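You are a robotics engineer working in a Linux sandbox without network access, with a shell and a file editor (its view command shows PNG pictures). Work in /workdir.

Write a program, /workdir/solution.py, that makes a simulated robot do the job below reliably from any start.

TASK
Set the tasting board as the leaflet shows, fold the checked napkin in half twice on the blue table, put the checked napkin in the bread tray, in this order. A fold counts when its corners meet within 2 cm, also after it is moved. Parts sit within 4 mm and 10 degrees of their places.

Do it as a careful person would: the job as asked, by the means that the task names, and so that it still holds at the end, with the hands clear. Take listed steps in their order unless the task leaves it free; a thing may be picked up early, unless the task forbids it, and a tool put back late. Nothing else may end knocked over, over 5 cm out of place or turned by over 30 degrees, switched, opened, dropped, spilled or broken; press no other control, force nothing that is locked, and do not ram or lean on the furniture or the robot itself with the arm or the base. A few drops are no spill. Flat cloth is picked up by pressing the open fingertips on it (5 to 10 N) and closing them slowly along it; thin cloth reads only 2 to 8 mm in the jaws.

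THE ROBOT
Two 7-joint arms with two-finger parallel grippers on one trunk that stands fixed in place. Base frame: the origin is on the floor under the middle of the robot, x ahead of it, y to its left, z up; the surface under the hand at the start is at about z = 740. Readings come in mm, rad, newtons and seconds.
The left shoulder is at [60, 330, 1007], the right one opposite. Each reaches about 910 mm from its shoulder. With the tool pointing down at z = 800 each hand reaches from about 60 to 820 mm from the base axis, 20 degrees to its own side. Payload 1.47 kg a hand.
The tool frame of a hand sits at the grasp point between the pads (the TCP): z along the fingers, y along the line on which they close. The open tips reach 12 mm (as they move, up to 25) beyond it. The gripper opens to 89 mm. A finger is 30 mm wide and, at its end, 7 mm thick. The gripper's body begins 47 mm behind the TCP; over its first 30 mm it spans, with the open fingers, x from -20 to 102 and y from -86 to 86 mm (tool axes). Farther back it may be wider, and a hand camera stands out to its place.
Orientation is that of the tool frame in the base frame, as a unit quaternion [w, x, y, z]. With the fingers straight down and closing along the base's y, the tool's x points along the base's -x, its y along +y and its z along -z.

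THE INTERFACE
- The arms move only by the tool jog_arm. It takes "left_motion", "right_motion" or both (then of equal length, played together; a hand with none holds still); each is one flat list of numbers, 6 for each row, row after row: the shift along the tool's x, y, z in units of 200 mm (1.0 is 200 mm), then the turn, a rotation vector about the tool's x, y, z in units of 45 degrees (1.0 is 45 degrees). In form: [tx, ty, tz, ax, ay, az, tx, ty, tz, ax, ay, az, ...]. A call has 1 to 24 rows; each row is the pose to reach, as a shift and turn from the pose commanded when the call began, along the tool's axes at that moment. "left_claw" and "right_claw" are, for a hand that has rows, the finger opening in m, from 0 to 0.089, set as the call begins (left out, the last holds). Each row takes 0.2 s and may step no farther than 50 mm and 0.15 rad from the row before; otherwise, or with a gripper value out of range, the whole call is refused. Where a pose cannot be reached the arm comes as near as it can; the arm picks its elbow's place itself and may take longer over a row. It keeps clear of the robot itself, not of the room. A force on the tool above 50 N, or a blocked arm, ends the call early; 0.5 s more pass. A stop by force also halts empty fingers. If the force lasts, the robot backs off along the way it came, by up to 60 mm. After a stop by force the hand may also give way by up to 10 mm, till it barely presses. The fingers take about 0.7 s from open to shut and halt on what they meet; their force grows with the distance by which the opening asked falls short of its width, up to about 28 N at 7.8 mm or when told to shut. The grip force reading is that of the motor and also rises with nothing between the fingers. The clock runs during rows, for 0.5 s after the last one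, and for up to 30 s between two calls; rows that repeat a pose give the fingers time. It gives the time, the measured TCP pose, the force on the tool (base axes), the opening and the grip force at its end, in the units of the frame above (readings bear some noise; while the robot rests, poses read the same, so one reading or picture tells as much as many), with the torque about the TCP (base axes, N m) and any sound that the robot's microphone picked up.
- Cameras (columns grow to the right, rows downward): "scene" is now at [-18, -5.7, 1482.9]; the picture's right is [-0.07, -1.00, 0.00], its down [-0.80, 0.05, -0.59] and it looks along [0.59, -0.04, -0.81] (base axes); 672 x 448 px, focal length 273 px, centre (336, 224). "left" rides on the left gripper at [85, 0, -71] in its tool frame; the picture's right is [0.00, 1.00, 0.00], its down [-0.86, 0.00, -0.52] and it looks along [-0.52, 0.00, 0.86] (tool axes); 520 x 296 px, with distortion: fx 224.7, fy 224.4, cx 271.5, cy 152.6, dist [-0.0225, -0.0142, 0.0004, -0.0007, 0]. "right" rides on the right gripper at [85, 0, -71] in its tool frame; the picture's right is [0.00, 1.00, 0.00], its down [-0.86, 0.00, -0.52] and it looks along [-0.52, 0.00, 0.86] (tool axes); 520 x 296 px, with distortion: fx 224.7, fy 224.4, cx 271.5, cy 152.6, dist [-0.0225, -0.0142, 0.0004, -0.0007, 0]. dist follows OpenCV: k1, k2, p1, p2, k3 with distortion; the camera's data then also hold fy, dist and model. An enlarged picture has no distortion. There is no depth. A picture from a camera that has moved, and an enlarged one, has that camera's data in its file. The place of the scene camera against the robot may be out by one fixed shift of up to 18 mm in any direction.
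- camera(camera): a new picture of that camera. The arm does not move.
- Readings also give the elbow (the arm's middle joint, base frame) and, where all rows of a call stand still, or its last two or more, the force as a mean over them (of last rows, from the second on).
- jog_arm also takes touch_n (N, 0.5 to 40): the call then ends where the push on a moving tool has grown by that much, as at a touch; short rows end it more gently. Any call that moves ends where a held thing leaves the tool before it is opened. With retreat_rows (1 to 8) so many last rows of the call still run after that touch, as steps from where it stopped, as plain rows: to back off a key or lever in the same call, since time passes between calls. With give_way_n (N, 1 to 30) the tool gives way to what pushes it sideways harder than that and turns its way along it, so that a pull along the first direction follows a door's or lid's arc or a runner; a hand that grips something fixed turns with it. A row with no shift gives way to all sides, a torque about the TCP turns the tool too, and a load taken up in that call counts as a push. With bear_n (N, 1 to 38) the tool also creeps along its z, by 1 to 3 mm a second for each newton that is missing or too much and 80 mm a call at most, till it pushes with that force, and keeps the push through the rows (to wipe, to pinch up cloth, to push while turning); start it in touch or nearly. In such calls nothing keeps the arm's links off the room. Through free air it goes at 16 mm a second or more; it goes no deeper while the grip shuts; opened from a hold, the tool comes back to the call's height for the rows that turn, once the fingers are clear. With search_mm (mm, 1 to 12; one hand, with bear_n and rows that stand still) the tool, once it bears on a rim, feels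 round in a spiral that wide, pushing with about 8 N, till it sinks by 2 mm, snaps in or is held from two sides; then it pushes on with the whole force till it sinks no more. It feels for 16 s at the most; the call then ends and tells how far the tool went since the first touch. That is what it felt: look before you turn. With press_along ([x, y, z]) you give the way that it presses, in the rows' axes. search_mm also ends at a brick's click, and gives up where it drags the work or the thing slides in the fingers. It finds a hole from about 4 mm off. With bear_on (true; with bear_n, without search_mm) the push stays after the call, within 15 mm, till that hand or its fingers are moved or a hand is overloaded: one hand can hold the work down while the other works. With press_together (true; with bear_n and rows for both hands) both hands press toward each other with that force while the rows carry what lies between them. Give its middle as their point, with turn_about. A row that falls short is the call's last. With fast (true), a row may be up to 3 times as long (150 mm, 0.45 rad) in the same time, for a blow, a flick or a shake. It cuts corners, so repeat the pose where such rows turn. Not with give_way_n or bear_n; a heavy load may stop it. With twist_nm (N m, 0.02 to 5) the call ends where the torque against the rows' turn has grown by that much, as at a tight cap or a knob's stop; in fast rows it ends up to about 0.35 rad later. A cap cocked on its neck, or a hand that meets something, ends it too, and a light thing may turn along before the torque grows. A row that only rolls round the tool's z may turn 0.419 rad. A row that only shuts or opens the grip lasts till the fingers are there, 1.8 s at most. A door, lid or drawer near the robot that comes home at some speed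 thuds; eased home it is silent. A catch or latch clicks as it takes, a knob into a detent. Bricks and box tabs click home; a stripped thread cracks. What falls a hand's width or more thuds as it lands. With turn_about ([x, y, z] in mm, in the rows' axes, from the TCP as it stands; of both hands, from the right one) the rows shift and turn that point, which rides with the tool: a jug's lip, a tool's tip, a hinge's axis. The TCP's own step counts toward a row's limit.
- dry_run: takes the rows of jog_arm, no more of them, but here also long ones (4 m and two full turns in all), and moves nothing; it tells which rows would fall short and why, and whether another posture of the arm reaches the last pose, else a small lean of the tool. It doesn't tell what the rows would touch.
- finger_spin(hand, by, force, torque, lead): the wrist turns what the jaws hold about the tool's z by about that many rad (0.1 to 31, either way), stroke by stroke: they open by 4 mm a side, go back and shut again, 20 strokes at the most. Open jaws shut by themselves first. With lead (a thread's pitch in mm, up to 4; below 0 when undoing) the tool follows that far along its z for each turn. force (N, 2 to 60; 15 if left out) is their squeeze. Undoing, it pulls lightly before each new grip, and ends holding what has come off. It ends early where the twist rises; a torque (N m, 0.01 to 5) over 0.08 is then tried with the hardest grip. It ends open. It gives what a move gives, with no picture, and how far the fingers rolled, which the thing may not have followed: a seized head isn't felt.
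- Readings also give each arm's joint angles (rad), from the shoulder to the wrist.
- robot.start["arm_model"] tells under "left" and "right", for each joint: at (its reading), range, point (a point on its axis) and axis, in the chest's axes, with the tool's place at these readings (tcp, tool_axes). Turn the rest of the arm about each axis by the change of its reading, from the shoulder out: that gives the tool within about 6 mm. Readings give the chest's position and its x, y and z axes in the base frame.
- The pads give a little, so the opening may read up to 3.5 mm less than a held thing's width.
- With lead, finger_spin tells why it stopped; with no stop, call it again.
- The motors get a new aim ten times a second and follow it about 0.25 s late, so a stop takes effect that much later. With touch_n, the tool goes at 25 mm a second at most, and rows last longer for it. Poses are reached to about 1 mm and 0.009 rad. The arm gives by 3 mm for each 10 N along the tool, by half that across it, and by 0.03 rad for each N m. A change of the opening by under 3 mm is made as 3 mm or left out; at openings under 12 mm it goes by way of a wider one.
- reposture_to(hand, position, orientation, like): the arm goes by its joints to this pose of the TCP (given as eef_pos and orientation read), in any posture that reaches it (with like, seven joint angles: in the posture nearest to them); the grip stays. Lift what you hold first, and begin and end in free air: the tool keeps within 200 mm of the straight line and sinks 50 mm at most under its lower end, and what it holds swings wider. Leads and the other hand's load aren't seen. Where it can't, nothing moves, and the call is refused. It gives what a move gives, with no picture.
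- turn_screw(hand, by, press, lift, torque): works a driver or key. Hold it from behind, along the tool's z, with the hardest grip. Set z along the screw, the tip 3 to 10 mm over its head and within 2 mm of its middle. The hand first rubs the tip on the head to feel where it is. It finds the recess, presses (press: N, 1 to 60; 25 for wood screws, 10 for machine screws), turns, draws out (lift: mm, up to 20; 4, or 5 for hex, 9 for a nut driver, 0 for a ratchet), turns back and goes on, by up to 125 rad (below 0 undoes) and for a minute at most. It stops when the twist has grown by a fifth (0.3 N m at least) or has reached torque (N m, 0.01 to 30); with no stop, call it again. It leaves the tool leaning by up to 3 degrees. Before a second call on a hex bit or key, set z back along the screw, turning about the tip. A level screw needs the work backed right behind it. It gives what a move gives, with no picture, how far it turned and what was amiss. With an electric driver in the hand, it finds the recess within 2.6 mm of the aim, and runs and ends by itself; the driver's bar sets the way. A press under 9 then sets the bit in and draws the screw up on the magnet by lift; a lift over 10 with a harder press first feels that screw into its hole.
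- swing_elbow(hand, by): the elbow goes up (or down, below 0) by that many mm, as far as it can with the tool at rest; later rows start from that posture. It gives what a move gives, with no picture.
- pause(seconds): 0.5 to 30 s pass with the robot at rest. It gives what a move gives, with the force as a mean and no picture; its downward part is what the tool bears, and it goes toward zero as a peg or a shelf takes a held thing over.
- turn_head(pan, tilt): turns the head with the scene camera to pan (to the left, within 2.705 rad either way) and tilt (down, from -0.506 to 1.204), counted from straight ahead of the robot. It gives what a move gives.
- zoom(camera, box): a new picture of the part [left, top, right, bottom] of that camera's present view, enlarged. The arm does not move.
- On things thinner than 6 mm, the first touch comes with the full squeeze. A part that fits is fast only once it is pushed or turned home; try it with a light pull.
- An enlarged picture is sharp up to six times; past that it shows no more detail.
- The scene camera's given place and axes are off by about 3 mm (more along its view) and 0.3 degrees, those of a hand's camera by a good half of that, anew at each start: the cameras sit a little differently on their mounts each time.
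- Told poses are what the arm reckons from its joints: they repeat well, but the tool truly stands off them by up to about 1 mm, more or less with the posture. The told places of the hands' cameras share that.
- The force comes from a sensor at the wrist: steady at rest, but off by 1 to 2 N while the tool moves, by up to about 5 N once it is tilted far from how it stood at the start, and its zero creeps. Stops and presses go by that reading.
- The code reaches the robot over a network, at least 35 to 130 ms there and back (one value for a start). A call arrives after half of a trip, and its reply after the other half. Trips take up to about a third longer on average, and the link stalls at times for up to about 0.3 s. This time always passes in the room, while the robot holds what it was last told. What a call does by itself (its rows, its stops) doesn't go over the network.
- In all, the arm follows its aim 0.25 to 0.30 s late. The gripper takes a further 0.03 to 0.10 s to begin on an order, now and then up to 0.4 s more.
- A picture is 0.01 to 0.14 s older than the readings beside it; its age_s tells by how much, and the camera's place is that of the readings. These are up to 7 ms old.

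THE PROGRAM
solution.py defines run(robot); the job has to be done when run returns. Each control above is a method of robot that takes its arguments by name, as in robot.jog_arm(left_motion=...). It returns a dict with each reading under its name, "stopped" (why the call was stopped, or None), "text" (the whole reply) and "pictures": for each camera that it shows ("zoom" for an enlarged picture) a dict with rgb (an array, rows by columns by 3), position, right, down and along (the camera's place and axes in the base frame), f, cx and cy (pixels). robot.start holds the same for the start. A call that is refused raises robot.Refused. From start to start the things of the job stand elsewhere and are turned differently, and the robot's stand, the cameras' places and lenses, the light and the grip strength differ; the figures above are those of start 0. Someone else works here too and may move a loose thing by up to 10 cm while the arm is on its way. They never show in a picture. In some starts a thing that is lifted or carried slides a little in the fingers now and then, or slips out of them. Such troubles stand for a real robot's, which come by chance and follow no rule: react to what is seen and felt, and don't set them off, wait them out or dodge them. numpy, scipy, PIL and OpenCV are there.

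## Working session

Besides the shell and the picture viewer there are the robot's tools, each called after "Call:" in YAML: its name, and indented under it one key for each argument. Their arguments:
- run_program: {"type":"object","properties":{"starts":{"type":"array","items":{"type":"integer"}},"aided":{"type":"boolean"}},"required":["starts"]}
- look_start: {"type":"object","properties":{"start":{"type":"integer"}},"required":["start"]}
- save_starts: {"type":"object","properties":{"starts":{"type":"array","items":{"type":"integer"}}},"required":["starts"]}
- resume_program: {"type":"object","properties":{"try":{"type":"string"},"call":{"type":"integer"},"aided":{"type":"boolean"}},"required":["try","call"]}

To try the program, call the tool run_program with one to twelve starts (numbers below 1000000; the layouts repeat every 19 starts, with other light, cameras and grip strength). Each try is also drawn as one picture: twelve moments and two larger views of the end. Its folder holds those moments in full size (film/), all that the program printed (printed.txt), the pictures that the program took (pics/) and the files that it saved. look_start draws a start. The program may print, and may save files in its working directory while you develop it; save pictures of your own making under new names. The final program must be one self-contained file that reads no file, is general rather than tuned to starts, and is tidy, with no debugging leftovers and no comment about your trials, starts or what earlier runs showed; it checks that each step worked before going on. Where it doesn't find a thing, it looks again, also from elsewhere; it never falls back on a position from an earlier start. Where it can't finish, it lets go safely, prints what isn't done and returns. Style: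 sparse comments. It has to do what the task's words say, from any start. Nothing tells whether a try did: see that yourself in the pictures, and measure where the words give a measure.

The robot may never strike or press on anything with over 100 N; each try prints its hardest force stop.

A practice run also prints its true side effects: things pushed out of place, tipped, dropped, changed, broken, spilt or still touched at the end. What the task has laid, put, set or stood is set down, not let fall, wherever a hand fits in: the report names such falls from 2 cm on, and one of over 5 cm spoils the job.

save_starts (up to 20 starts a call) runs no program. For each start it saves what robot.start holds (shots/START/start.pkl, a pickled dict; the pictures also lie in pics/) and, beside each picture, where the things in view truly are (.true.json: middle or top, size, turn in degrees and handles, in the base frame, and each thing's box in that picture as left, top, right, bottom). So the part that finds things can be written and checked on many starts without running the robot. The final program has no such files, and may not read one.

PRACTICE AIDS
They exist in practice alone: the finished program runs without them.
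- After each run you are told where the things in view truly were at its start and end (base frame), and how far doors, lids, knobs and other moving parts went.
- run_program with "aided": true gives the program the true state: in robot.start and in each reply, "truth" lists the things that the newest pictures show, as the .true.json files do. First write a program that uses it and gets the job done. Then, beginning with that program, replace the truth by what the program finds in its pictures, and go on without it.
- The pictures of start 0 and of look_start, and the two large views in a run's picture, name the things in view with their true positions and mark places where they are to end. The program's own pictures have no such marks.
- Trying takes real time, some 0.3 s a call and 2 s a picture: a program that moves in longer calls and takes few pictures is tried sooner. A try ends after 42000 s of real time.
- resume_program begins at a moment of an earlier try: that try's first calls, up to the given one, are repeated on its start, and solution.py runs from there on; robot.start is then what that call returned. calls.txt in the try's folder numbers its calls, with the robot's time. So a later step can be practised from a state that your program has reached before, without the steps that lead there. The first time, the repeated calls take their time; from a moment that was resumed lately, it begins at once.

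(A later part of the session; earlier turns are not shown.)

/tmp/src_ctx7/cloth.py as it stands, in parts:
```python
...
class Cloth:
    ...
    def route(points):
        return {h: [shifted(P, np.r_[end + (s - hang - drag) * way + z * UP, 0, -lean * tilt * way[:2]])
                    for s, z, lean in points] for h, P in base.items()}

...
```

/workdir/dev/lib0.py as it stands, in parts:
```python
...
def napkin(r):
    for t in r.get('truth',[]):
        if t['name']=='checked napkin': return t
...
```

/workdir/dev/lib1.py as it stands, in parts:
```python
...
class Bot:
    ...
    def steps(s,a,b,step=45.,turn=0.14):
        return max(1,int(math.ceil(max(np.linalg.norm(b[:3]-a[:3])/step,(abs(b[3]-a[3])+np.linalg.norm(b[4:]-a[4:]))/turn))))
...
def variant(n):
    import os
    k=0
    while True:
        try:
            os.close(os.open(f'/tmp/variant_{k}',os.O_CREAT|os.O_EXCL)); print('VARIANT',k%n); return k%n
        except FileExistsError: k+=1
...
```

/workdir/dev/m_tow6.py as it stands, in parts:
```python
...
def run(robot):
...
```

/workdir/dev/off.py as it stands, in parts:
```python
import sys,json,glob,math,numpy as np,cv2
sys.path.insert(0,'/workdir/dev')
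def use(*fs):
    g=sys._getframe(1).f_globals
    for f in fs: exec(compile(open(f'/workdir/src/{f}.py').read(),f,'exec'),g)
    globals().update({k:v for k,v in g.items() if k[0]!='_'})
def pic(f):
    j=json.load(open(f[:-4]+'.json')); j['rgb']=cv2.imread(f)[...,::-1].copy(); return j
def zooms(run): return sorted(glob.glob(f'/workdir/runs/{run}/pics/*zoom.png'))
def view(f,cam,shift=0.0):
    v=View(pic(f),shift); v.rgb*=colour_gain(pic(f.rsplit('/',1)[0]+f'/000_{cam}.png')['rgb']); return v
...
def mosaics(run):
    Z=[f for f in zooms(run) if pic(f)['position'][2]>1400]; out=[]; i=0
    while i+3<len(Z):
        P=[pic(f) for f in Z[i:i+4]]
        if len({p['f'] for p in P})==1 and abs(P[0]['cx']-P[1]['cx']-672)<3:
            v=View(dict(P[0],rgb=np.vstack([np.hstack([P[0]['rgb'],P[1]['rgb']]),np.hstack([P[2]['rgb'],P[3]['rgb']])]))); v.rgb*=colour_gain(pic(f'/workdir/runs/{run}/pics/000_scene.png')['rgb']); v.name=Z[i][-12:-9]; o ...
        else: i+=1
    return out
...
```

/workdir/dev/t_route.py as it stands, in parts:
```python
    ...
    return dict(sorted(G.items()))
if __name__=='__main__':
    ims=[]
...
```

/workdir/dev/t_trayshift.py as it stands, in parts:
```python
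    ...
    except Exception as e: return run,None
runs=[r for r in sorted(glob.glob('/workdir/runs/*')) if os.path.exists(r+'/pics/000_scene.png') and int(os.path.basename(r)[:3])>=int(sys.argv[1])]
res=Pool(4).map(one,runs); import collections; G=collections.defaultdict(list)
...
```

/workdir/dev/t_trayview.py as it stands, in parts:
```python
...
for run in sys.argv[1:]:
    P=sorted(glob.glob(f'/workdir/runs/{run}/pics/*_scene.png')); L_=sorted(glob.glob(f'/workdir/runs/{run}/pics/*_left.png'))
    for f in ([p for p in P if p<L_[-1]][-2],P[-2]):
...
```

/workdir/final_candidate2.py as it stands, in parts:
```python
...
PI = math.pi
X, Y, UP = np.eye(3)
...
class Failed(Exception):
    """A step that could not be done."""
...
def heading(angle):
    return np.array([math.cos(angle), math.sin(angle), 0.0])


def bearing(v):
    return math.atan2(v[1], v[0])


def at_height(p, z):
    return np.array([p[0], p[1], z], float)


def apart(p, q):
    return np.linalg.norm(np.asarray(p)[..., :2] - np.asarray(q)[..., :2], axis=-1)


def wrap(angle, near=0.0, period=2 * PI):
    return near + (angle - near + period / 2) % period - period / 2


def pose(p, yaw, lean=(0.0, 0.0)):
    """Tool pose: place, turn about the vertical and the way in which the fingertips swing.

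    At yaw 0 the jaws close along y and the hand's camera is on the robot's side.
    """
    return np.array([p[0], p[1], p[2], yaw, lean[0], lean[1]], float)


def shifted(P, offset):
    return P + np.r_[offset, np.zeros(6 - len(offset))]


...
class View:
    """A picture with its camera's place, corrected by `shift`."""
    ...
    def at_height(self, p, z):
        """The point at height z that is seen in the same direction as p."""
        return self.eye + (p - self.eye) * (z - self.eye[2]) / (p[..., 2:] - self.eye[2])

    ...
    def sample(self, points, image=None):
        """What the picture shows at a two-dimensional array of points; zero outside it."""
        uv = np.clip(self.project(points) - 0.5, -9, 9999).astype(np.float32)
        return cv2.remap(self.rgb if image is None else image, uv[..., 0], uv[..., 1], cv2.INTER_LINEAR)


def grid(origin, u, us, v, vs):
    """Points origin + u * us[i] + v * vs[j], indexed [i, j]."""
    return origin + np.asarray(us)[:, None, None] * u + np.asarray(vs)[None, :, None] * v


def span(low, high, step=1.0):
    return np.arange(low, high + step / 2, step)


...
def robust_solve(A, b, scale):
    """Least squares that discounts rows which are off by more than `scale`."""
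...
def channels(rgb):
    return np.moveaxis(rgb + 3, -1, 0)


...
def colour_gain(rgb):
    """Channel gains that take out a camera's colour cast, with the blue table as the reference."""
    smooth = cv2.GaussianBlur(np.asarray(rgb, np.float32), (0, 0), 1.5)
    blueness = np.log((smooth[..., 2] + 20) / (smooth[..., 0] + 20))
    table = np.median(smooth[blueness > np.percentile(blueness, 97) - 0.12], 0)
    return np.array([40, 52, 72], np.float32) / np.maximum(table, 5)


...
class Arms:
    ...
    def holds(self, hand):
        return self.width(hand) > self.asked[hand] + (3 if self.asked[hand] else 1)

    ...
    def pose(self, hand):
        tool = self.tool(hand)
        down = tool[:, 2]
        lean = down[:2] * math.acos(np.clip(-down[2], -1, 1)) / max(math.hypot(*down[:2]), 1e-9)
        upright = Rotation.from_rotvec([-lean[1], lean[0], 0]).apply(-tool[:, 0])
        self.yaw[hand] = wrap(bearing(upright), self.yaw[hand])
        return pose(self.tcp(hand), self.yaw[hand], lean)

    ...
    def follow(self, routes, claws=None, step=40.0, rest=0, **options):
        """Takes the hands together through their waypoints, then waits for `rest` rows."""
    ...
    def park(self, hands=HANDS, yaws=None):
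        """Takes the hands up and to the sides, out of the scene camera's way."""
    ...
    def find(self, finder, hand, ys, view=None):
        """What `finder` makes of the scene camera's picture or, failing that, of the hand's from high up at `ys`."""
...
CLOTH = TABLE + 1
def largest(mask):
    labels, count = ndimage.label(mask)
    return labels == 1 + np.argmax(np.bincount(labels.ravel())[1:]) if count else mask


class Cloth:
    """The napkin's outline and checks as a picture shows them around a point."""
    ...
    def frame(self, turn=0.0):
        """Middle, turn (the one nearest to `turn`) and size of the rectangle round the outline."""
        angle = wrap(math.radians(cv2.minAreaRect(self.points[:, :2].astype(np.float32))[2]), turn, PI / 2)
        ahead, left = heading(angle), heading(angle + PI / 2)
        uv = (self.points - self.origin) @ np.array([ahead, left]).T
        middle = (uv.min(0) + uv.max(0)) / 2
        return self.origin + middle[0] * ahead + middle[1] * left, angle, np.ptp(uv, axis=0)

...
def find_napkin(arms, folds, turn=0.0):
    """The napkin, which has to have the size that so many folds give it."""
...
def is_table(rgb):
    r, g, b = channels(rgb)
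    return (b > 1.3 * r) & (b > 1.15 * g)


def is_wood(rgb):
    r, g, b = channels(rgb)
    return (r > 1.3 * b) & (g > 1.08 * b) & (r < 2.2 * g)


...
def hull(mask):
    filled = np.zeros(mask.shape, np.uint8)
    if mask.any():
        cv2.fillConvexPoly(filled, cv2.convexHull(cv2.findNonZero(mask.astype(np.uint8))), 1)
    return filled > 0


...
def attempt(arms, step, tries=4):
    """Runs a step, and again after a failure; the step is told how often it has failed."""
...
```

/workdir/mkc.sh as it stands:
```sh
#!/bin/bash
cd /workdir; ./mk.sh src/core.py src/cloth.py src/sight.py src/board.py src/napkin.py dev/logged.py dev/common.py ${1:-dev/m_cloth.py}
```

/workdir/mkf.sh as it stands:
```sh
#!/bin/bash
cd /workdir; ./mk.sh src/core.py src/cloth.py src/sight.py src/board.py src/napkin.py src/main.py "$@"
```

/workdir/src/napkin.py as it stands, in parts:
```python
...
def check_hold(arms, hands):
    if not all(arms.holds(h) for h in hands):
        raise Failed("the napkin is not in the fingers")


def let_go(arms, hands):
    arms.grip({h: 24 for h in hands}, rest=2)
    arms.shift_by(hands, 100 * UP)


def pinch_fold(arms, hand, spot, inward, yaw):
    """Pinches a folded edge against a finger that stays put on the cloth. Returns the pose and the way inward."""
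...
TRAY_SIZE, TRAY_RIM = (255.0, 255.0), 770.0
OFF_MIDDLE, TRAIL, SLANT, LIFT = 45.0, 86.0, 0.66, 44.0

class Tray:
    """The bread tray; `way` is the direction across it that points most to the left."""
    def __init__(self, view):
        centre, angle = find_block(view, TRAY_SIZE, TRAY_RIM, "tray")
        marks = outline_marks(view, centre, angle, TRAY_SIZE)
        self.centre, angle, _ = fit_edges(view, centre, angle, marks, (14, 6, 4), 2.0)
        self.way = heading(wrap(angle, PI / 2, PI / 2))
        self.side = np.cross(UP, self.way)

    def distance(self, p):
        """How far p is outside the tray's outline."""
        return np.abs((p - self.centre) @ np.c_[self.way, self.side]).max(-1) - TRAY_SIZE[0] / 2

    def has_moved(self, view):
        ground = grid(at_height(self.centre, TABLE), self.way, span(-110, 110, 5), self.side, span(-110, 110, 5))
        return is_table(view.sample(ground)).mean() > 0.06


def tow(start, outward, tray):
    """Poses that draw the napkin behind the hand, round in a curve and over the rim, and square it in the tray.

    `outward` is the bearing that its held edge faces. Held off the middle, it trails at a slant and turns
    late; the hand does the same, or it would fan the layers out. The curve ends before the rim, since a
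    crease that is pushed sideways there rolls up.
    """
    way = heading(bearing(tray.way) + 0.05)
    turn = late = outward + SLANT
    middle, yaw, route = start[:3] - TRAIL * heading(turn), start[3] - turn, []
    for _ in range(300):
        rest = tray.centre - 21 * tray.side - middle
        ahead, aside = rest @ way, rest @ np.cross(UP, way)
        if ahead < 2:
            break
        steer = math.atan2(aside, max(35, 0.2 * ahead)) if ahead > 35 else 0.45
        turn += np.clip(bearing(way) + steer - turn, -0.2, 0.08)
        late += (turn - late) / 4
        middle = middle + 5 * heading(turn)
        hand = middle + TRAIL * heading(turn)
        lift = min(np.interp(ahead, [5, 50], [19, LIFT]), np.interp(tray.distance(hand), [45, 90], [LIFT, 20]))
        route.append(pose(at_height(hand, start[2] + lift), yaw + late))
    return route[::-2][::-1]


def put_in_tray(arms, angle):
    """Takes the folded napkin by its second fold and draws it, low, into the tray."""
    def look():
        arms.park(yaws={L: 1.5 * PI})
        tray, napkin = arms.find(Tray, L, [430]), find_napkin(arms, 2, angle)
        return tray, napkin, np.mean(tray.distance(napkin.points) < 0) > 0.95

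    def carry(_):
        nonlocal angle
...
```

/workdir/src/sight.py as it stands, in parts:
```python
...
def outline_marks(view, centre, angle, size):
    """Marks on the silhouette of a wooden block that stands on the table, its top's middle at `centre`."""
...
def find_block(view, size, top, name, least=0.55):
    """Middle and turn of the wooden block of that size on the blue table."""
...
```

View /workdir/pics/m.png

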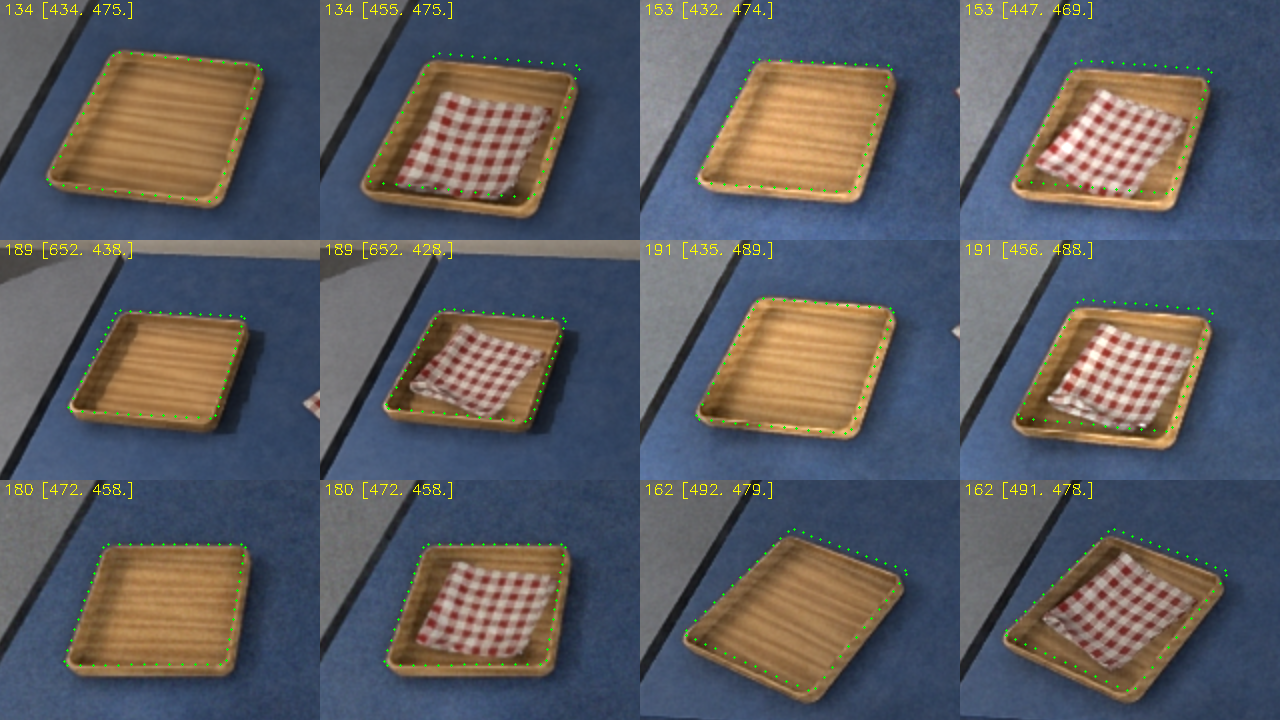

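```bash
cd /workdir && sed -n 1,52p src/sight.py; grep -n "outline_marks\|find_block" src/*.py; cat > dev/t_tray3.py <<'EOF'
import sys,os,pickle; sys.path.insert(0,'/workdir/dev')
from off import *
use('core','cloth','sight','board','napkin')
from multiprocessing import Pool
def v(f):
    x=View(pic(f)); x.rgb*=colour_gain(pic(f.rsplit('/',1)[0]+'/000_scene.png')['rgb']); return x
def files(run):
    P=sorted(glob.glob(f'{run}/pics/*_scene.png')); L_=sorted(glob.glob(f'{run}/pics/*_left.png'))
    return [[p for p in P if p<L_[-1]][-2],P[-2]]
F=[f for r in sorted(glob.glob('/workdir/runs/*')) if os.path.basename(r)[:3] in('143','147','157','163','169') and '186' not in r for f in files(r)]
def sides(f):
    w=v(f); c,a=find_block(w,TRAY_SIZE,TRAY_RIM,'tray'); a=wrap(a,0,PI/2); out=[]
    M=outline_marks(w,c,a,TRAY_SIZE); p,n,_=(np.array(m,float) for m in zip(*M)); T=Rotation.from_rotvec(a*UP); p=T.apply(p); n=T.apply(n); s=span(-30,30,.5)
    r,g,b=channels(w.sample(c+p[:,None]+s[:,None]*n[:,None])); e=np.array([s[np.flatnonzero(x)[-1]] if x.any() else np.nan for x in r>b])
    return np.nanmedian(e.reshape(4,-1),1),c[:2],round(math.degrees(a))
if __name__=='__main__':
    res=Pool(4).map(sides,F[::2][:38])
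    for f,(e,c,a) in zip(F[::2],res): print(f.split('/')[3][9:],c,a,'far,near,left,right',e,'sum',e[0]+e[1],e[2]+e[3])
EOF
python3 dev/t_tray3.py | head -24
```

```text
# ---------------------------------------------------------------- seeing the board and its parts

BOARD_SIZE, BOARD_TOP, SEAT = (296.0, 108.0), 762.0, 749.0
PLACES = (-108.0, -36.0, 36.0, 108.0)
RIM_RADIUS, RIM_HEIGHT = 24.8, 86.3
CARD_WIDTH, CARD_HEIGHT, RACK_SEAT = 44.0, 50.0, 745.0
WIDE = 78.0
# the cards in the leaflet's order, each with the mix of log colours that brings it out
CARDS = {"white": (0, 0.3, 0.7), "yellow": (0.3, 1, -0.8), "red": (1, -1, 0), "green": (-0.75, 1, -0.25)}


def is_table(rgb):
    r, g, b = channels(rgb)
    return (b > 1.3 * r) & (b > 1.15 * g)


def is_wood(rgb):
    r, g, b = channels(rgb)
    return (r > 1.3 * b) & (g > 1.08 * b) & (r < 2.2 * g)


def blobs(mask, least):
    labels = ndimage.label(mask)[0]
    return [labels == i for i in 1 + np.flatnonzero(np.bincount(labels.ravel())[1:] > least)]


def hull(mask):
    filled = np.zeros(mask.shape, np.uint8)
    if mask.any():
        cv2.fillConvexPoly(filled, cv2.convexHull(cv2.findNonZero(mask.astype(np.uint8))), 1)
    return filled > 0


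def table_top(rgb):
    """The table with all that stands on it, in a picture from above."""
    blue = ndimage.binary_opening(is_table(rgb), iterations=2)
    return hull(np.any([np.zeros_like(blue)] + blobs(blue, blue.sum() / 20), 0))


def has_colour(rgb, colour):
    r, g, b = channels(rgb)
    if colour == "white":
        return (r < 1.14 * g) & (b > 0.79 * g) & (b < 1.12 * g) & (g > 72)
    if colour == "yellow":
        return (b < 0.47 * g) & (r > g) & (r < 1.42 * g) & (g > 50)
    if colour == "red":
        return (r > 1.8 * g) & (r > 50)
    return (g > 1.1 * r) & (g > 1.2 * b)


src/napkin.py:214:        centre, angle = find_block(view, TRAY_SIZE, TRAY_RIM, "tray")
src/napkin.py:215:        marks = outline_marks(view, centre, angle, TRAY_SIZE)
src/sight.py:73:def outline_marks(view, centre, angle, size):
src/sight.py:83:def find_block(view, size, top, name, least=0.55):
src/sight.py:121:        marks = outline_marks(view, self.centre, self.angle, BOARD_SIZE)
src/sight.py:278:    centre, angle = find_block(view, BOARD_SIZE, BOARD_TOP, "board", 0.4)
139 [500. 338.] 8 far,near,left,right [1.5 2.5 1.5 4.5] sum 4.0 6.0
144 [540. 338.] 12 far,near,left,right [-3.5  5.   1.   6.5] sum 1.5 7.5
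146 [616. 426.] -14 far,near,left,right [-0.5  5.  -1.   6. ] sum 4.5 5.0
147 [532. 518.] -8 far,near,left,right [-1.   0.5 -0.5  0.5] sum -0.5 0.0
148 [596. 442.] 8 far,near,left,right [3.  4.  2.  5.5] sum 7.0 7.5
149 [608. 450.] -18 far,near,left,right [ 0.   4.5 -2.   7. ] sum 4.5 5.0
150 [612. 418.] 4 far,near,left,right [-5.   8.  -2.   5.5] sum 3.0 3.5
151 [656. 462.] 0 far,near,left,right [1.  1.5 0.5 4. ] sum 2.5 4.5
152 [608. 358.] -8 far,near,left,right [-2.   5.5 -2.   6.5] sum 3.5 4.5
153 [432. 474.] 0 far,near,left,right [-1.5  5.5  0.5  4. ] sum 4.0 4.5
154 [644. 294.] -26 far,near,left,right [-2.   3.5  1.   3. ] sum 1.5 4.0
158 [508. 354.] 8 far,near,left,right [1.5 2.  0.5 3.5] sum 3.5 4.0
159 [500. 466.] -16 far,near,left,right [1.  3.  0.5 5.5] sum 4.0 6.0
160 [592. 402.] 4 far,near,left,right [-0.5  2.   0.   4.5] sum 1.5 4.5
161 [480. 442.] 8 far,near,left,right [-0.5  2.5  0.   3. ] sum 2.0 3.0
162 [484. 486.] -20 far,near,left,right [-2.   3.5 -5.   4. ] sum 1.5 -1.0
163 [544. 350.] 12 far,near,left,right [-1.   8.5  1.   6.5] sum 7.5 7.5
164 [492. 422.] 0 far,near,left,right [-1.5  3.5 -1.5  3. ] sum 2.0 1.5
165 [632. 446.] -14 far,near,left,right [-1.   5.5 -2.5  7.5] sum 4.5 5.0
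166 [544. 518.] -6 far,near,left,right [-2.   0.  -2.   1.5] sum -2.0 -0.5
167 [568. 434.] 8 far,near,left,right [-4.   8.5 -0.5  6. ] sum 4.5 5.5
168 [604. 446.] -16 far,near,left,right [-0.5  4.5 -2.   7. ] sum 4.0 5.0
169 [596. 398.] 4 far,near,left,right [-1.5  6.5 -0.5  6. ] sum 5.0 5.5
170 [652. 442.] 0 far,near,left,right [-1.5  5.5  1.   3. ] sum 4.0 4.0
```

```bash
cd /workdir && python3 - <<'EOF'
s=open('src/napkin.py').read()
old=s[s.index("        marks = outline_marks(view, centre, angle, TRAY_SIZE)"):s.index("        self.side = np.cross(UP, self.way)")]
new='''        marks, steps = np.array(outline_marks(view, centre, angle, TRAY_SIZE)), span(-19.5, 19.5)
        p, n = (Rotation.from_rotvec(angle * UP).apply(marks[:, i]) for i in (0, 1))
        r, _, b = channels(view.sample(centre + p[:, None] + steps[:, None] * n[:, None]))
        *shift, turn = robust_solve(np.c_[n[:, :2], np.cross(p, n)[:, 2]], (r > 0.9 * b).sum(1) - 22, 4)[0]
        self.centre = centre + [*shift, 0]
        self.way = heading(wrap(angle + turn, PI / 2, PI / 2))
'''
s=s.replace(old,new)
s=s.replace("OFF_MIDDLE, TRAIL, SLANT, LIFT = 45.0, 86.0, 0.66, 44.0","OFF_MIDDLE, TRAIL, SLANT = 45.0, 86.0, 0.66")
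s=s.replace("""        lift = min(np.interp(ahead, [5, 50], [19, LIFT]), np.interp(tray.distance(hand), [45, 90], [LIFT, 20]))
        route.append(pose(at_height(hand, start[2] + lift), yaw + late))""","""        lift = np.interp(tray.distance(hand), [-70, -20, 35, 100], [44, 58, 58, 20])
        route.append(pose(at_height(hand, start[2] + np.interp(ahead, [5, 50], [19, lift])), yaw + late))""")
s=s.replace("""    crease that is pushed sideways there rolls up.
""","""    crease that is pushed sideways there rolls up. The hand rises most at the rim: the corner that hangs
    from it would push the tray along.
""")
open('src/napkin.py','w').write(s)
EOF
cat > dev/t_tray4.py <<'EOF'
exec(open('/workdir/dev/t_tray3.py').read().split('def sides')[0])
def one(i):
    a,b=Tray(v(F[i])),Tray(v(F[i+1])); run=F[i].split('/')[3]
    z=view(zooms(run)[-1],'scene'); n=Cloth(z,at_height(b.centre,CLOTH+8),260)
    D=b.distance(z.at_height(n.points,TRAY_RIM))
    return run[9:],np.round(b.centre-a.centre)[:2].astype(int).tolist(),round(math.degrees(bearing(a.way))-180),round(math.degrees(bearing(b.way)-bearing(a.way))),round(np.percentile(D,99.5)),round(D.max())
print('; '.join(' '.join(map(str,r)).replace(', ',',') for r in Pool(4).map(one,range(0,len(F),2))))
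EOF
python3 dev/t_tray4.py
```

```text
139 [0,0] -83 0 -9 -5; 144 [0,0] -78 0 -8 -3; 146 [0,0] -103 0 -7 -3; 147 [0,0] -97 0 -7 -4; 148 [0,0] -84 0 -5 -1; 149 [0,0] -107 0 -8 -3; 150 [0,0] -86 0 -5 -3; 151 [0,0] -93 0 -4 -1; 152 [0,0] -98 0 -6 -2; 153 [0,0] -92 0 -7 -3; 154 [0,0] -116 0 -7 -4; 158 [0,0] -83 0 -7 -3; 159 [1,6] -105 0 -11 -6; 160 [0,0] -87 0 -11 -8; 161 [0,0] -82 0 -17 -9; 162 [0,0] -110 0 -16 -9; 163 [0,0] -77 0 -11 -4; 164 [0,0] -92 0 -8 -3; 165 [0,0] -103 0 -12 -8; 166 [0,0] -97 0 -8 -5; 167 [0,0] -83 0 -8 -3; 168 [0,0] -107 0 -9 -4; 169 [0,0] -86 0 -4 -2; 170 [0,0] -93 0 -12 -7; 171 [0,0] -98 0 -10 -4; 172 [0,0] -92 0 -5 -2; 173 [0,0] -116 0 -9 -4; 174 [0,0] -78 0 -9 -4; 175 [0,0] -74 0 -11 -6; 176 [0,0] -102 0 -8 -3; 177 [0,0] -83 0 -6 -3; 178 [0,0] -105 0 -10 -5; 179 [0,0] -87 0 -7 -3; 180 [0,0] -82 0 -18 -14; 181 [0,0] -110 0 -10 -4; 182 [0,0] -78 0 -18 -13; 183 [0,0] -92 0 -11 -5; 184 [0,0] -103 0 -14 -9; 185 [0,0] -97 0 -4 -1; 187 [0,0] -107 0 -11 -5; 188 [-5,19] -87 1 -10 -6; 189 [0,0] -93 0 -10 -3; 190 [0,0] -98 0 -7 -2; 191 [0,0] -92 0 -10 -5; 192 [0,0] -116 0 -12 -7; 193 [0,0] -78 0 -11 -6; 201 [0,0] -78 0 -7 -2; 194 [0,0] -75 0 -10 -3; 195 [0,0] -102 0 -15 -8; 196 [0,0] -83 0 -10 -4; 197 [0,0] -105 0 -17 -9; 198 [-15,59] -87 0 -3 -2; 199 [0,0] -82 0 -18 -11; 200 [23,60] -110 2 17 24; 203 [0,0] -103 0 -11 -5; 204 [0,0] -97 0 -4 2; 205 [0,0] -84 0 -11 -4; 206 [0,0] -106 0 -20 -15; 207 [0,0] -86 0 -4 -1
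```

```bash
cd /workdir && python3 - <<'EOF'
s=open('src/napkin.py').read()
old=s[s.index("    def has_moved(self, view):"):s.index("def tow(")]
new='''    def shift(self, view):
        """How far the tray has moved, by what the arm does not hide of it."""
        points = grid(self.centre - 15 * UP, X, span(-300, 300, 2), Y, span(-300, 300, 2))
        shape = hull(largest(is_wood(self.view.sample(points)) & (self.distance(points) < 20)))[50:-50, 50:-50]
        rgb = view.sample(points)
        now = ndimage.binary_opening(is_wood(rgb), iterations=5).astype(np.float32) - is_table(rgb)
        shifts = grid(np.zeros(3), X, span(-100, 100, 2), Y, span(-100, 100, 2))
        match = cv2.matchTemplate(now, shape.astype(np.float32), cv2.TM_CCORR) - 5 * apart(shifts, [0, 0])
        return shifts.reshape(-1, 3)[match.argmax()]


'''
s=s.replace(old,new).replace("self.centre = centre + [*shift, 0]","self.view, self.centre = view, centre + [*shift, 0]")
open('src/napkin.py','w').write(s)
EOF
cat > dev/t_tray5.py <<'EOF'
exec(open('/workdir/dev/t_tray3.py').read().split('def sides')[0])
S=lambda x:str(x[:2].astype(int).tolist()).replace(' ','')
def one(i):
    a=Tray(v(F[i])); run=F[i].split('/')[3]; P=sorted(glob.glob(f'/workdir/runs/{run}/pics/*_scene.png'))
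    return run[9:],S(a.shift(v(P[-3])))
print([r for r in Pool(4).map(one,range(0,len(F),2)) if r[1]!='[0,0]'])
def two(r):
    st=r.split('start')[1]; src=[f for f in F[::2] if f'start{st}/' in f]
    if not src or os.path.exists(r+'/pics/000_scene.png'): return None
    g=colour_gain(pic(src[0].rsplit('/',1)[0]+'/000_scene.png')['rgb']); a=Tray(v(src[0])); out=[]
    for f in sorted(glob.glob(r+'/pics/*_scene.png')):
        w=View(pic(f)); w.rgb*=g; out.append(S(a.shift(w)))
    return r.split('/')[-1]+' '+''.join('.' if o=='[0,0]' else o for o in out)
for x in Pool(4).map(two,[r for r in sorted(glob.glob('/workdir/runs/1[4-8]*'))]):
    if x: print(x)
EOF
python3 dev/t_tray5.py
```

```text
[('206', '[2,0]')]
140_start144 .......
141_start147 ..........
144_start146 ..........
145_start154 ..........
146_start144 .......
148_start160 ...........
149_start169 ...........
150_start160 .........
151_start169 .........
152_start160 .........
153_start169 .........
154_start144 .........
155_start160 .........
156_start144 .........
158_start182 ...........
159_start182 ....
160_start182 .....
161_start180 .....
162_start171 .....
164_start188 ........[0,-2].........
165_start188 ..
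166_start188 ..
167_start188 ....[0,-2][0,-2][0,-2].[0,-2][0,-2].[0,-2][0,-2]
168_start188 .
170_start198 ...
171_start198 ...
172_start198 ...
173_start200 ...
174_start198 ...
175_start198 ..............
176_start198 ......[-4,12][-6,22][-12,42][-20,60][-34,100][-38,100][-54,100][-52,100]
177_start198 ..............
178_start200 ..
179_start144 ..............
180_start160 ..............
```

```bash
cd /workdir && python3 - <<'EOF'
s=open('src/napkin.py').read()
old=s[s.index("def put_in_tray("):]
new='''def draw_in(arms, route, tray):
    """Follows the route. Where the napkin catches on the rim and pushes the tray, it is lifted free."""
    rim, over = (max(1, int(np.argmax([tray.distance(P[:3]) < d for P in route]))) for d in (75, -15))
    arms.follow({L: route[:rim]}, step=8)
    check_hold(arms, [L])
    if np.linalg.norm(tray.shift(arms.look("scene"))) > 20:
        raise Failed("the tray is not where it was")
    arms.follow({L: route[rim - 1:over]}, step=8)
    pushed = tray.shift(arms.look("scene"))
    higher = 25 * UP * (np.linalg.norm(pushed) > 5)
    rest = [shifted(P, pushed + higher * 0.85 ** i) for i, P in enumerate(route[over:])]
    arms.follow({L: [shifted(route[over - 1], higher)] + rest}, step=8)


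def put_in_tray(arms, angle):
    """Takes the folded napkin by its second fold and draws it, low, into the tray."""
    def look():
        arms.park(yaws={L: 1.5 * PI})
        tray, napkin = arms.find(Tray, L, [430]), find_napkin(arms, 2, angle)
        return tray, napkin, tray.holds(napkin)

    def carry(_):
        nonlocal angle
        tray, napkin, done = look()
        if done:
            return
        middle, angle, size = napkin.frame(angle)
        spot = middle - heading(angle) * size[0] / 2 + heading(angle - PI / 2) * OFF_MIDDLE
        base, inward = pinch_fold(arms, L, spot, heading(angle), angle + 1.5 * PI)
        try:
            draw_in(arms, tow(base, bearing(inward) + PI, tray), tray)
        finally:
            angle += arms.pose(L)[3] - base[3]
        let_go(arms, [L])
        if not look()[2]:
            raise Failed("the napkin does not lie in the tray")

    attempt(arms, carry)
'''
s=s.replace(old,new)
s=s.replace('''    def shift(self, view):''','''    def holds(self, napkin):
        """Whether all of the napkin is seen through the tray's opening."""
        return np.mean(self.distance(napkin.view.at_height(napkin.points, TRAY_RIM)) < 4) > 0.995

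    def shift(self, view):''')
s=s.replace("start[3] - turn, []\n","start[3] - turn, [shifted(start, 12 * UP)]\n")
open('src/napkin.py','w').write(s)
EOF
cat src/main.py; grep -n "def attempt" -A25 src/*.py | cut -d- -f3- | head -40; cat dev/m_carry.py; grep -n "reposture\|camera\|zoom" runs/169_start198/calls.txt | tail -12; grep -n "reposture\|camera\|zoom" runs/169_start200/calls.txt | tail -12 | head -4
```

```text
# ---------------------------------------------------------------- the job

def run(robot):
    arms = Arms(robot)
    to_do = ["set the tasting board", "fold the napkin", "put the napkin in the tray"]
    try:
        arms.park([L])
        set_board(arms)
        to_do.pop(0)
        angle = fold_napkin(arms)
        to_do.pop(0)
        put_in_tray(arms, angle)
    except (Failed, robot.Refused) as problem:
        print(f"Stopped: {problem}. Not done: {', '.join(to_do)}.")
        with contextlib.suppress(Failed, robot.Refused):
            make_safe(arms)
            arms.park()
src/board.py:464:def attempt(arms, step, tries=4):
    """Runs a step, and again after a failure; the step is told how often it has failed."""
    for failures in range(tries):
        try:
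            return step(failures)
        except (Failed, arms.robot.Refused) as problem:
            make_safe(arms)
            if failures == tries - 1:
                raise Failed(str(problem))
            print(f"{problem}; trying again")


def make_safe(arms):
    """Sets down whatever the hands hold, and raises them."""
    for h in HANDS:
        if arms.holds(h):
            if arms.move({h: shifted(arms.pose(h), (TABLE + 15 - arms.tcp(h)[2]) * UP)}, touch_n=3, step=3):
                arms.grip({h: min(arms.width(h) + 14, OPEN)})
        elif not arms.asked[h]:
            arms.grip({h: 24})
        arms.shift_by([h], max(CLEAR - arms.tcp(h)[2], 0) * UP, give_way_n=25)


def set_board(arms):
    def survey():
        nonlocal board


def spread(robot,tag,a):
    C=corners(robot)[[1,2,0,3]]; d=heading(a); c=np.cross(d,UP); I=lambda v:np.round(v).astype(int).tolist(); D=C[:3]-C[3]
    print(tag,f"{I(D@d)}{I(D@c)}".replace(' ',''),'=',round(max(np.linalg.norm(p-q) for p in C for q in C)),end=' ')
_ch=check_hold
def check_hold(arms,hands):
    print(*[arms.width(h) for h in hands],end=' ')
    if list(hands)==[L]: arms.look(L); spread(arms.robot,'',arms.pose(L)[3]+PI/2)
    _ch(arms,hands)
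def run(robot):
    robot=Logged(Resumed(robot)); arms=Arms(robot)
    t=truth(robot,'bread tray'); arms.shift['scene']=at_height(np.array(t.get('top') or t['centre'])-Tray(arms.look('scene')).centre,0)
    arms.move({L:pose([400,250,900],1.5*PI)},{L:89},rest=2); arms.calibrate_hand(L); arms.park([L],{L:1.5*PI})
    a=find_napkin(arms,2,PI/4).frame(PI/4)[1]; spread(robot,'FOLD',a); print()
    put_in_tray(arms,a); n=find_napkin(arms,2); m,b,s=n.frame(-PI/2); spread(robot,'TRAY',b)
335:335 461.6 s camera
336:336 461.8 s zoom
338:338 466.4 s reposture_to
339:339 466.6 s camera
340:340 467.1 s camera
341:341 467.4 s zoom
343:343 472.6 s camera
363:363 505.2 s camera
370:370 528.3 s reposture_to
371:371 528.4 s camera
372:372 528.9 s camera
373:373 529.2 s zoom
355:355 485.4 s camera
356:356 485.6 s zoom
358:358 490.1 s reposture_to
359:359 490.2 s camera
```

```bash
cd /workdir; cp dev/m_carry.py dev/m_carry2.py; cat >> dev/m_carry2.py <<'EOF'
_tow=tow; MODE=variant(2); N=[0]
def tow(start,outward,tray):
    r=_tow(start,outward,tray); N[0]+=1
    if N[0]>1: return r
    if MODE==0: return [pose(at_height(P,min(P[2],start[2]+36)),P[3]) if tray.distance(P[:3])>-15 else P for P in r]
    t=Tray.__new__(Tray); t.__dict__.update(tray.__dict__); t.centre=t.centre-65*t.way
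    return _tow(start,outward,t)
EOF
rm -f /tmp/variant_*; ./mkc.sh dev/m_carry2.py
```

```text
(no output)
```

Call:
resume_program:
  try: "169_start198"
  call: 336
  aided: true

```text
start 198: the program ran to its end; ended at 539 s after 57 calls; force stops 0; side effects: none; picture: runs/181_start198/film.png
truly, at the start (base frame, mm): beer tasting board middle [628.0, -309.0, 751.0], turned -86.0 degrees; tasting glass middle [380.0, -339.0, 784.0], turned -169.0 degrees; wheat beer card middle [320.0, -358.0, 770.0], turned -90.0 degrees; tasting glass middle [457.0, -457.0, 784.0], turned -77.0 degrees; pale beer card middle [320.0, -226.0, 770.0], turned -90.0 degrees; tasting glass middle [507.0, -342.0, 784.0], turned -175.0 degrees; amber beer card middle [320.0, -424.0, 770.0], turned -90.0 degrees; tasting glass middle [262.0, -256.0, 784.0], turned 85.0 degrees; hoppy beer card middle [320.0, -292.0, 770.0], turned -90.0 degrees; checked napkin middle [497.0, 40.0, 740.0], its own corners [[319.0, 234.0, 741.0], [306.0, -128.0, 741.0], [666.0, -148.0, 741.0], [679.0, 215.0, 741.0]], 100% lying open; blue table top [595.0, 20.0, 740.0], turned -90.0 degrees; bread tray top [574.0, 402.0, 745.0], turned -87.0 degrees
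truly, at the end (base frame, mm): beer tasting board middle [628.0, -309.0, 751.0], turned -86.0 degrees; tasting glass middle [642.0, -271.0, 793.0], turned -169.0 degrees; wheat beer card middle [578.0, -205.0, 774.0], turned -86.0 degrees; tasting glass middle [653.0, -414.0, 793.0], turned -77.0 degrees; pale beer card middle [583.0, -276.0, 774.0], turned -86.0 degrees; tasting glass middle [647.0, -343.0, 793.0], turned -175.0 degrees; amber beer card middle [589.0, -348.0, 774.0], turned -86.0 degrees; tasting glass middle [637.0, -199.0, 793.0], turned 35.0 degrees; hoppy beer card middle [594.0, -420.0, 774.0], turned -86.0 degrees; checked napkin middle [586.0, 412.0, 749.0], its own corners [[660.0, 311.0, 746.0], [663.0, 310.0, 747.0], [668.0, 321.0, 753.0], [660.0, 325.0, 746.0]], 26% lying open; blue table top [595.0, 20.0, 740.0], turned -90.0 degrees; bread tray top [574.0, 402.0, 745.0], turned -87.0 degrees; domed lid middle [480.0, 885.0, 748.0], turned -90.0 degrees; bread tray middle [574.0, 402.0, 755.0], turned -87.0 degrees
FOLD [15,13,12][-4,-8,-5] = 16 
2.4  [15,11,12][-6,-9,-5] = 16 2.4  [12,5,9][-11,-14,-10] = 16 TRAY [15,3,14][-4,-8,-1] = 15
```

Call:
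resume_program:
  try: "169_start200"
  call: 356
  aided: true

```text
start 200: the program ran to its end; ended at 599 s after 97 calls; force stops 0; side effects: none; picture: runs/182_start200/film.png
truly, at the start (base frame, mm): beer tasting board middle [666.0, -297.0, 751.0], turned -101.0 degrees; tasting glass middle [515.0, -176.0, 784.0], turned 23.0 degrees; wheat beer card middle [370.0, -308.0, 770.0], turned -90.0 degrees; tasting glass middle [321.0, -152.0, 784.0], turned -11.0 degrees; pale beer card middle [370.0, -175.0, 770.0], turned -90.0 degrees; tasting glass middle [496.0, -290.0, 784.0], turned -99.0 degrees; amber beer card middle [370.0, -374.0, 770.0], turned -90.0 degrees; tasting glass middle [429.0, -403.0, 784.0], turned 141.0 degrees; hoppy beer card middle [370.0, -242.0, 770.0], turned -90.0 degrees; checked napkin middle [547.0, 102.0, 740.0], its own corners [[366.0, 293.0, 741.0], [360.0, -70.0, 741.0], [719.0, -83.0, 741.0], [725.0, 281.0, 741.0]], 100% lying open; blue table top [645.0, 70.0, 740.0], turned -90.0 degrees; bread tray top [477.0, 481.0, 745.0], turned -110.0 degrees
truly, at the end (base frame, mm): beer tasting board middle [666.0, -297.0, 751.0], turned -101.0 degrees; tasting glass middle [702.0, -194.0, 793.0], turned 23.0 degrees; wheat beer card middle [645.0, -183.0, 774.0], turned -101.0 degrees; tasting glass middle [689.0, -264.0, 793.0], turned -61.0 degrees; pale beer card middle [631.0, -253.0, 774.0], turned -101.0 degrees; tasting glass middle [676.0, -335.0, 793.0], turned -99.0 degrees; amber beer card middle [618.0, -325.0, 774.0], turned -101.0 degrees; tasting glass middle [662.0, -406.0, 793.0], turned 141.0 degrees; hoppy beer card middle [605.0, -395.0, 774.0], turned -101.0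 degrees; checked napkin middle [482.0, 497.0, 749.0], its own corners [[462.0, 373.0, 747.0], [462.0, 375.0, 748.0], [472.0, 377.0, 752.0], [471.0, 381.0, 746.0]], 25% lying open; blue table top [645.0, 70.0, 740.0], turned -90.0 degrees; bread tray top [477.0, 481.0, 745.0], turned -110.0 degrees; bread tray middle [477.0, 481.0, 755.0], turned -110.0 degrees
FOLD [14,13,11][-4,-8,-5] = 16 
10.8  [15,13,11][-5,-11,-5] = 18 2.4  [14,8,10][-6,-11,-7] = 16 the napkin does not lie in the tray; trying again
2.7  [-5,-12,-4][1,-6,-1] = 17 2.7  [-5,-12,-4][1,-6,-1] = 17 TRAY [-1,4,1][11,2,12] = 12
```

```bash
cd /workdir; sed -i 's/start\[2\]+36/start[2]+32/' dev/m_carry2.py; rm -f /tmp/variant_*; ./mkc.sh dev/m_carry2.py
```

```text
(no output)
```

Call:
resume_program:
  try: "169_start200"
  call: 356
  aided: true

```text
start 200: the program ran to its end; ended at 560 s after 58 calls; force stops 0; side effects: none; picture: runs/183_start200/film.png
truly, at the start (base frame, mm): beer tasting board middle [666.0, -297.0, 751.0], turned -101.0 degrees; tasting glass middle [515.0, -176.0, 784.0], turned 23.0 degrees; wheat beer card middle [370.0, -308.0, 770.0], turned -90.0 degrees; tasting glass middle [321.0, -152.0, 784.0], turned -11.0 degrees; pale beer card middle [370.0, -175.0, 770.0], turned -90.0 degrees; tasting glass middle [496.0, -290.0, 784.0], turned -99.0 degrees; amber beer card middle [370.0, -374.0, 770.0], turned -90.0 degrees; tasting glass middle [429.0, -403.0, 784.0], turned 141.0 degrees; hoppy beer card middle [370.0, -242.0, 770.0], turned -90.0 degrees; checked napkin middle [547.0, 102.0, 740.0], its own corners [[366.0, 293.0, 741.0], [360.0, -70.0, 741.0], [719.0, -83.0, 741.0], [725.0, 281.0, 741.0]], 100% lying open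; blue table top [645.0, 70.0, 740.0], turned -90.0 degrees; bread tray top [477.0, 481.0, 745.0], turned -110.0 degrees
truly, at the end (base frame, mm): beer tasting board middle [666.0, -297.0, 751.0], turned -101.0 degrees; tasting glass middle [702.0, -194.0, 793.0], turned 23.0 degrees; wheat beer card middle [645.0, -183.0, 774.0], turned -101.0 degrees; tasting glass middle [689.0, -264.0, 793.0], turned -61.0 degrees; pale beer card middle [631.0, -253.0, 774.0], turned -101.0 degrees; tasting glass middle [676.0, -335.0, 793.0], turned -99.0 degrees; amber beer card middle [618.0, -325.0, 774.0], turned -101.0 degrees; tasting glass middle [662.0, -406.0, 793.0], turned 141.0 degrees; hoppy beer card middle [605.0, -395.0, 774.0], turned -101.0 degrees; checked napkin middle [482.0, 503.0, 749.0], its own corners [[499.0, 378.0, 747.0], [496.0, 379.0, 748.0], [506.0, 385.0, 752.0], [504.0, 388.0, 746.0]], 27% lying open; blue table top [645.0, 70.0, 740.0], turned -90.0 degrees; bread tray top [483.0, 495.0, 745.0], turned -110.0 degrees; bread tray middle [483.0, 495.0, 755.0], turned -110.0 degrees
FOLD [14,13,11][-4,-8,-5] = 16 
7.2  [15,14,12][-4,-9,-4] = 17 7.5  [14,8,10][-4,-7,-6] = 14 TRAY [12,1,11][1,-3,-2] = 12
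```

```bash
cd /workdir && ./mkf.sh && cp -r src src_bak19 && cp solution.py final_candidate3.py; python3 -m py_compile solution.py && python3 -m pyflakes solution.py 2>&1 | head; awk 'length>120' solution.py | wc -l; wc -l solution.py; grep -n "LIFT\|has_moved\|truth\|open(" solution.py; sed -n '/^TRAY_SIZE/,/^def put_in_tray/p' solution.py
```

```text
python3.13: No module named pyflakes
0
1673 solution.py
TRAY_SIZE, TRAY_RIM = (255.0, 255.0), 770.0
OFF_MIDDLE, TRAIL, SLANT = 45.0, 86.0, 0.66


class Tray:
    """The bread tray; `way` is the direction across it that points most to the left."""

    def __init__(self, view):
        centre, angle = find_block(view, TRAY_SIZE, TRAY_RIM, "tray")
        marks, steps = np.array(outline_marks(view, centre, angle, TRAY_SIZE)), span(-19.5, 19.5)
        p, n = (Rotation.from_rotvec(angle * UP).apply(marks[:, i]) for i in (0, 1))
        r, _, b = channels(view.sample(centre + p[:, None] + steps[:, None] * n[:, None]))
        *shift, turn = robust_solve(np.c_[n[:, :2], np.cross(p, n)[:, 2]], (r > 0.9 * b).sum(1) - 22, 4)[0]
        self.view, self.centre = view, centre + [*shift, 0]
        self.way = heading(wrap(angle + turn, PI / 2, PI / 2))
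        self.side = np.cross(UP, self.way)

    def distance(self, p):
        """How far p is outside the tray's outline."""
        return np.abs((p - self.centre) @ np.c_[self.way, self.side]).max(-1) - TRAY_SIZE[0] / 2

    def holds(self, napkin):
        """Whether all of the napkin is seen through the tray's opening."""
        return np.mean(self.distance(napkin.view.at_height(napkin.points, TRAY_RIM)) < 4) > 0.995

    def shift(self, view):
        """How far the tray has moved, by what the arm does not hide of it."""
        points = grid(self.centre - 15 * UP, X, span(-300, 300, 2), Y, span(-300, 300, 2))
        shape = hull(largest(is_wood(self.view.sample(points)) & (self.distance(points) < 20)))[50:-50, 50:-50]
        rgb = view.sample(points)
        now = ndimage.binary_opening(is_wood(rgb), iterations=5).astype(np.float32) - is_table(rgb)
        shifts = grid(np.zeros(3), X, span(-100, 100, 2), Y, span(-100, 100, 2))
        match = cv2.matchTemplate(now, shape.astype(np.float32), cv2.TM_CCORR) - 5 * apart(shifts, [0, 0])
        return shifts.reshape(-1, 3)[match.argmax()]


def tow(start, outward, tray):
    """Poses that draw the napkin behind the hand, round in a curve and over the rim, and square it in the tray.

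    `outward` is the bearing that its held edge faces. Held off the middle, it trails at a slant and turns
    late; the hand does the same, or it would fan the layers out. The curve ends before the rim, since a
    crease that is pushed sideways there rolls up. The hand rises most at the rim: the corner that hangs
    from it would push the tray along.
    """
    way = heading(bearing(tray.way) + 0.05)
    turn = late = outward + SLANT
    middle, yaw, route = start[:3] - TRAIL * heading(turn), start[3] - turn, [shifted(start, 12 * UP)]
    for _ in range(300):
        rest = tray.centre - 21 * tray.side - middle
        ahead, aside = rest @ way, rest @ np.cross(UP, way)
        if ahead < 2:
            break
        steer = math.atan2(aside, max(35, 0.2 * ahead)) if ahead > 35 else 0.45
        turn += np.clip(bearing(way) + steer - turn, -0.2, 0.08)
        late += (turn - late) / 4
        middle = middle + 5 * heading(turn)
        hand = middle + TRAIL * heading(turn)
        lift = np.interp(tray.distance(hand), [-70, -20, 35, 100], [44, 58, 58, 20])
        route.append(pose(at_height(hand, start[2] + np.interp(ahead, [5, 50], [19, lift])), yaw + late))
    return route[::-2][::-1]


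def draw_in(arms, route, tray):
    """Follows the route. Where the napkin catches on the rim and pushes the tray, it is lifted free."""
    rim, over = (max(1, int(np.argmax([tray.distance(P[:3]) < d for P in route]))) for d in (75, -15))
    arms.follow({L: route[:rim]}, step=8)
    check_hold(arms, [L])
    if np.linalg.norm(tray.shift(arms.look("scene"))) > 20:
        raise Failed("the tray is not where it was")
    arms.follow({L: route[rim - 1:over]}, step=8)
    pushed = tray.shift(arms.look("scene"))
    higher = 25 * UP * (np.linalg.norm(pushed) > 5)
    rest = [shifted(P, pushed + higher * 0.85 ** i) for i, P in enumerate(route[over:])]
    arms.follow({L: [shifted(route[over - 1], higher)] + rest}, step=8)


def put_in_tray(arms, angle):
```

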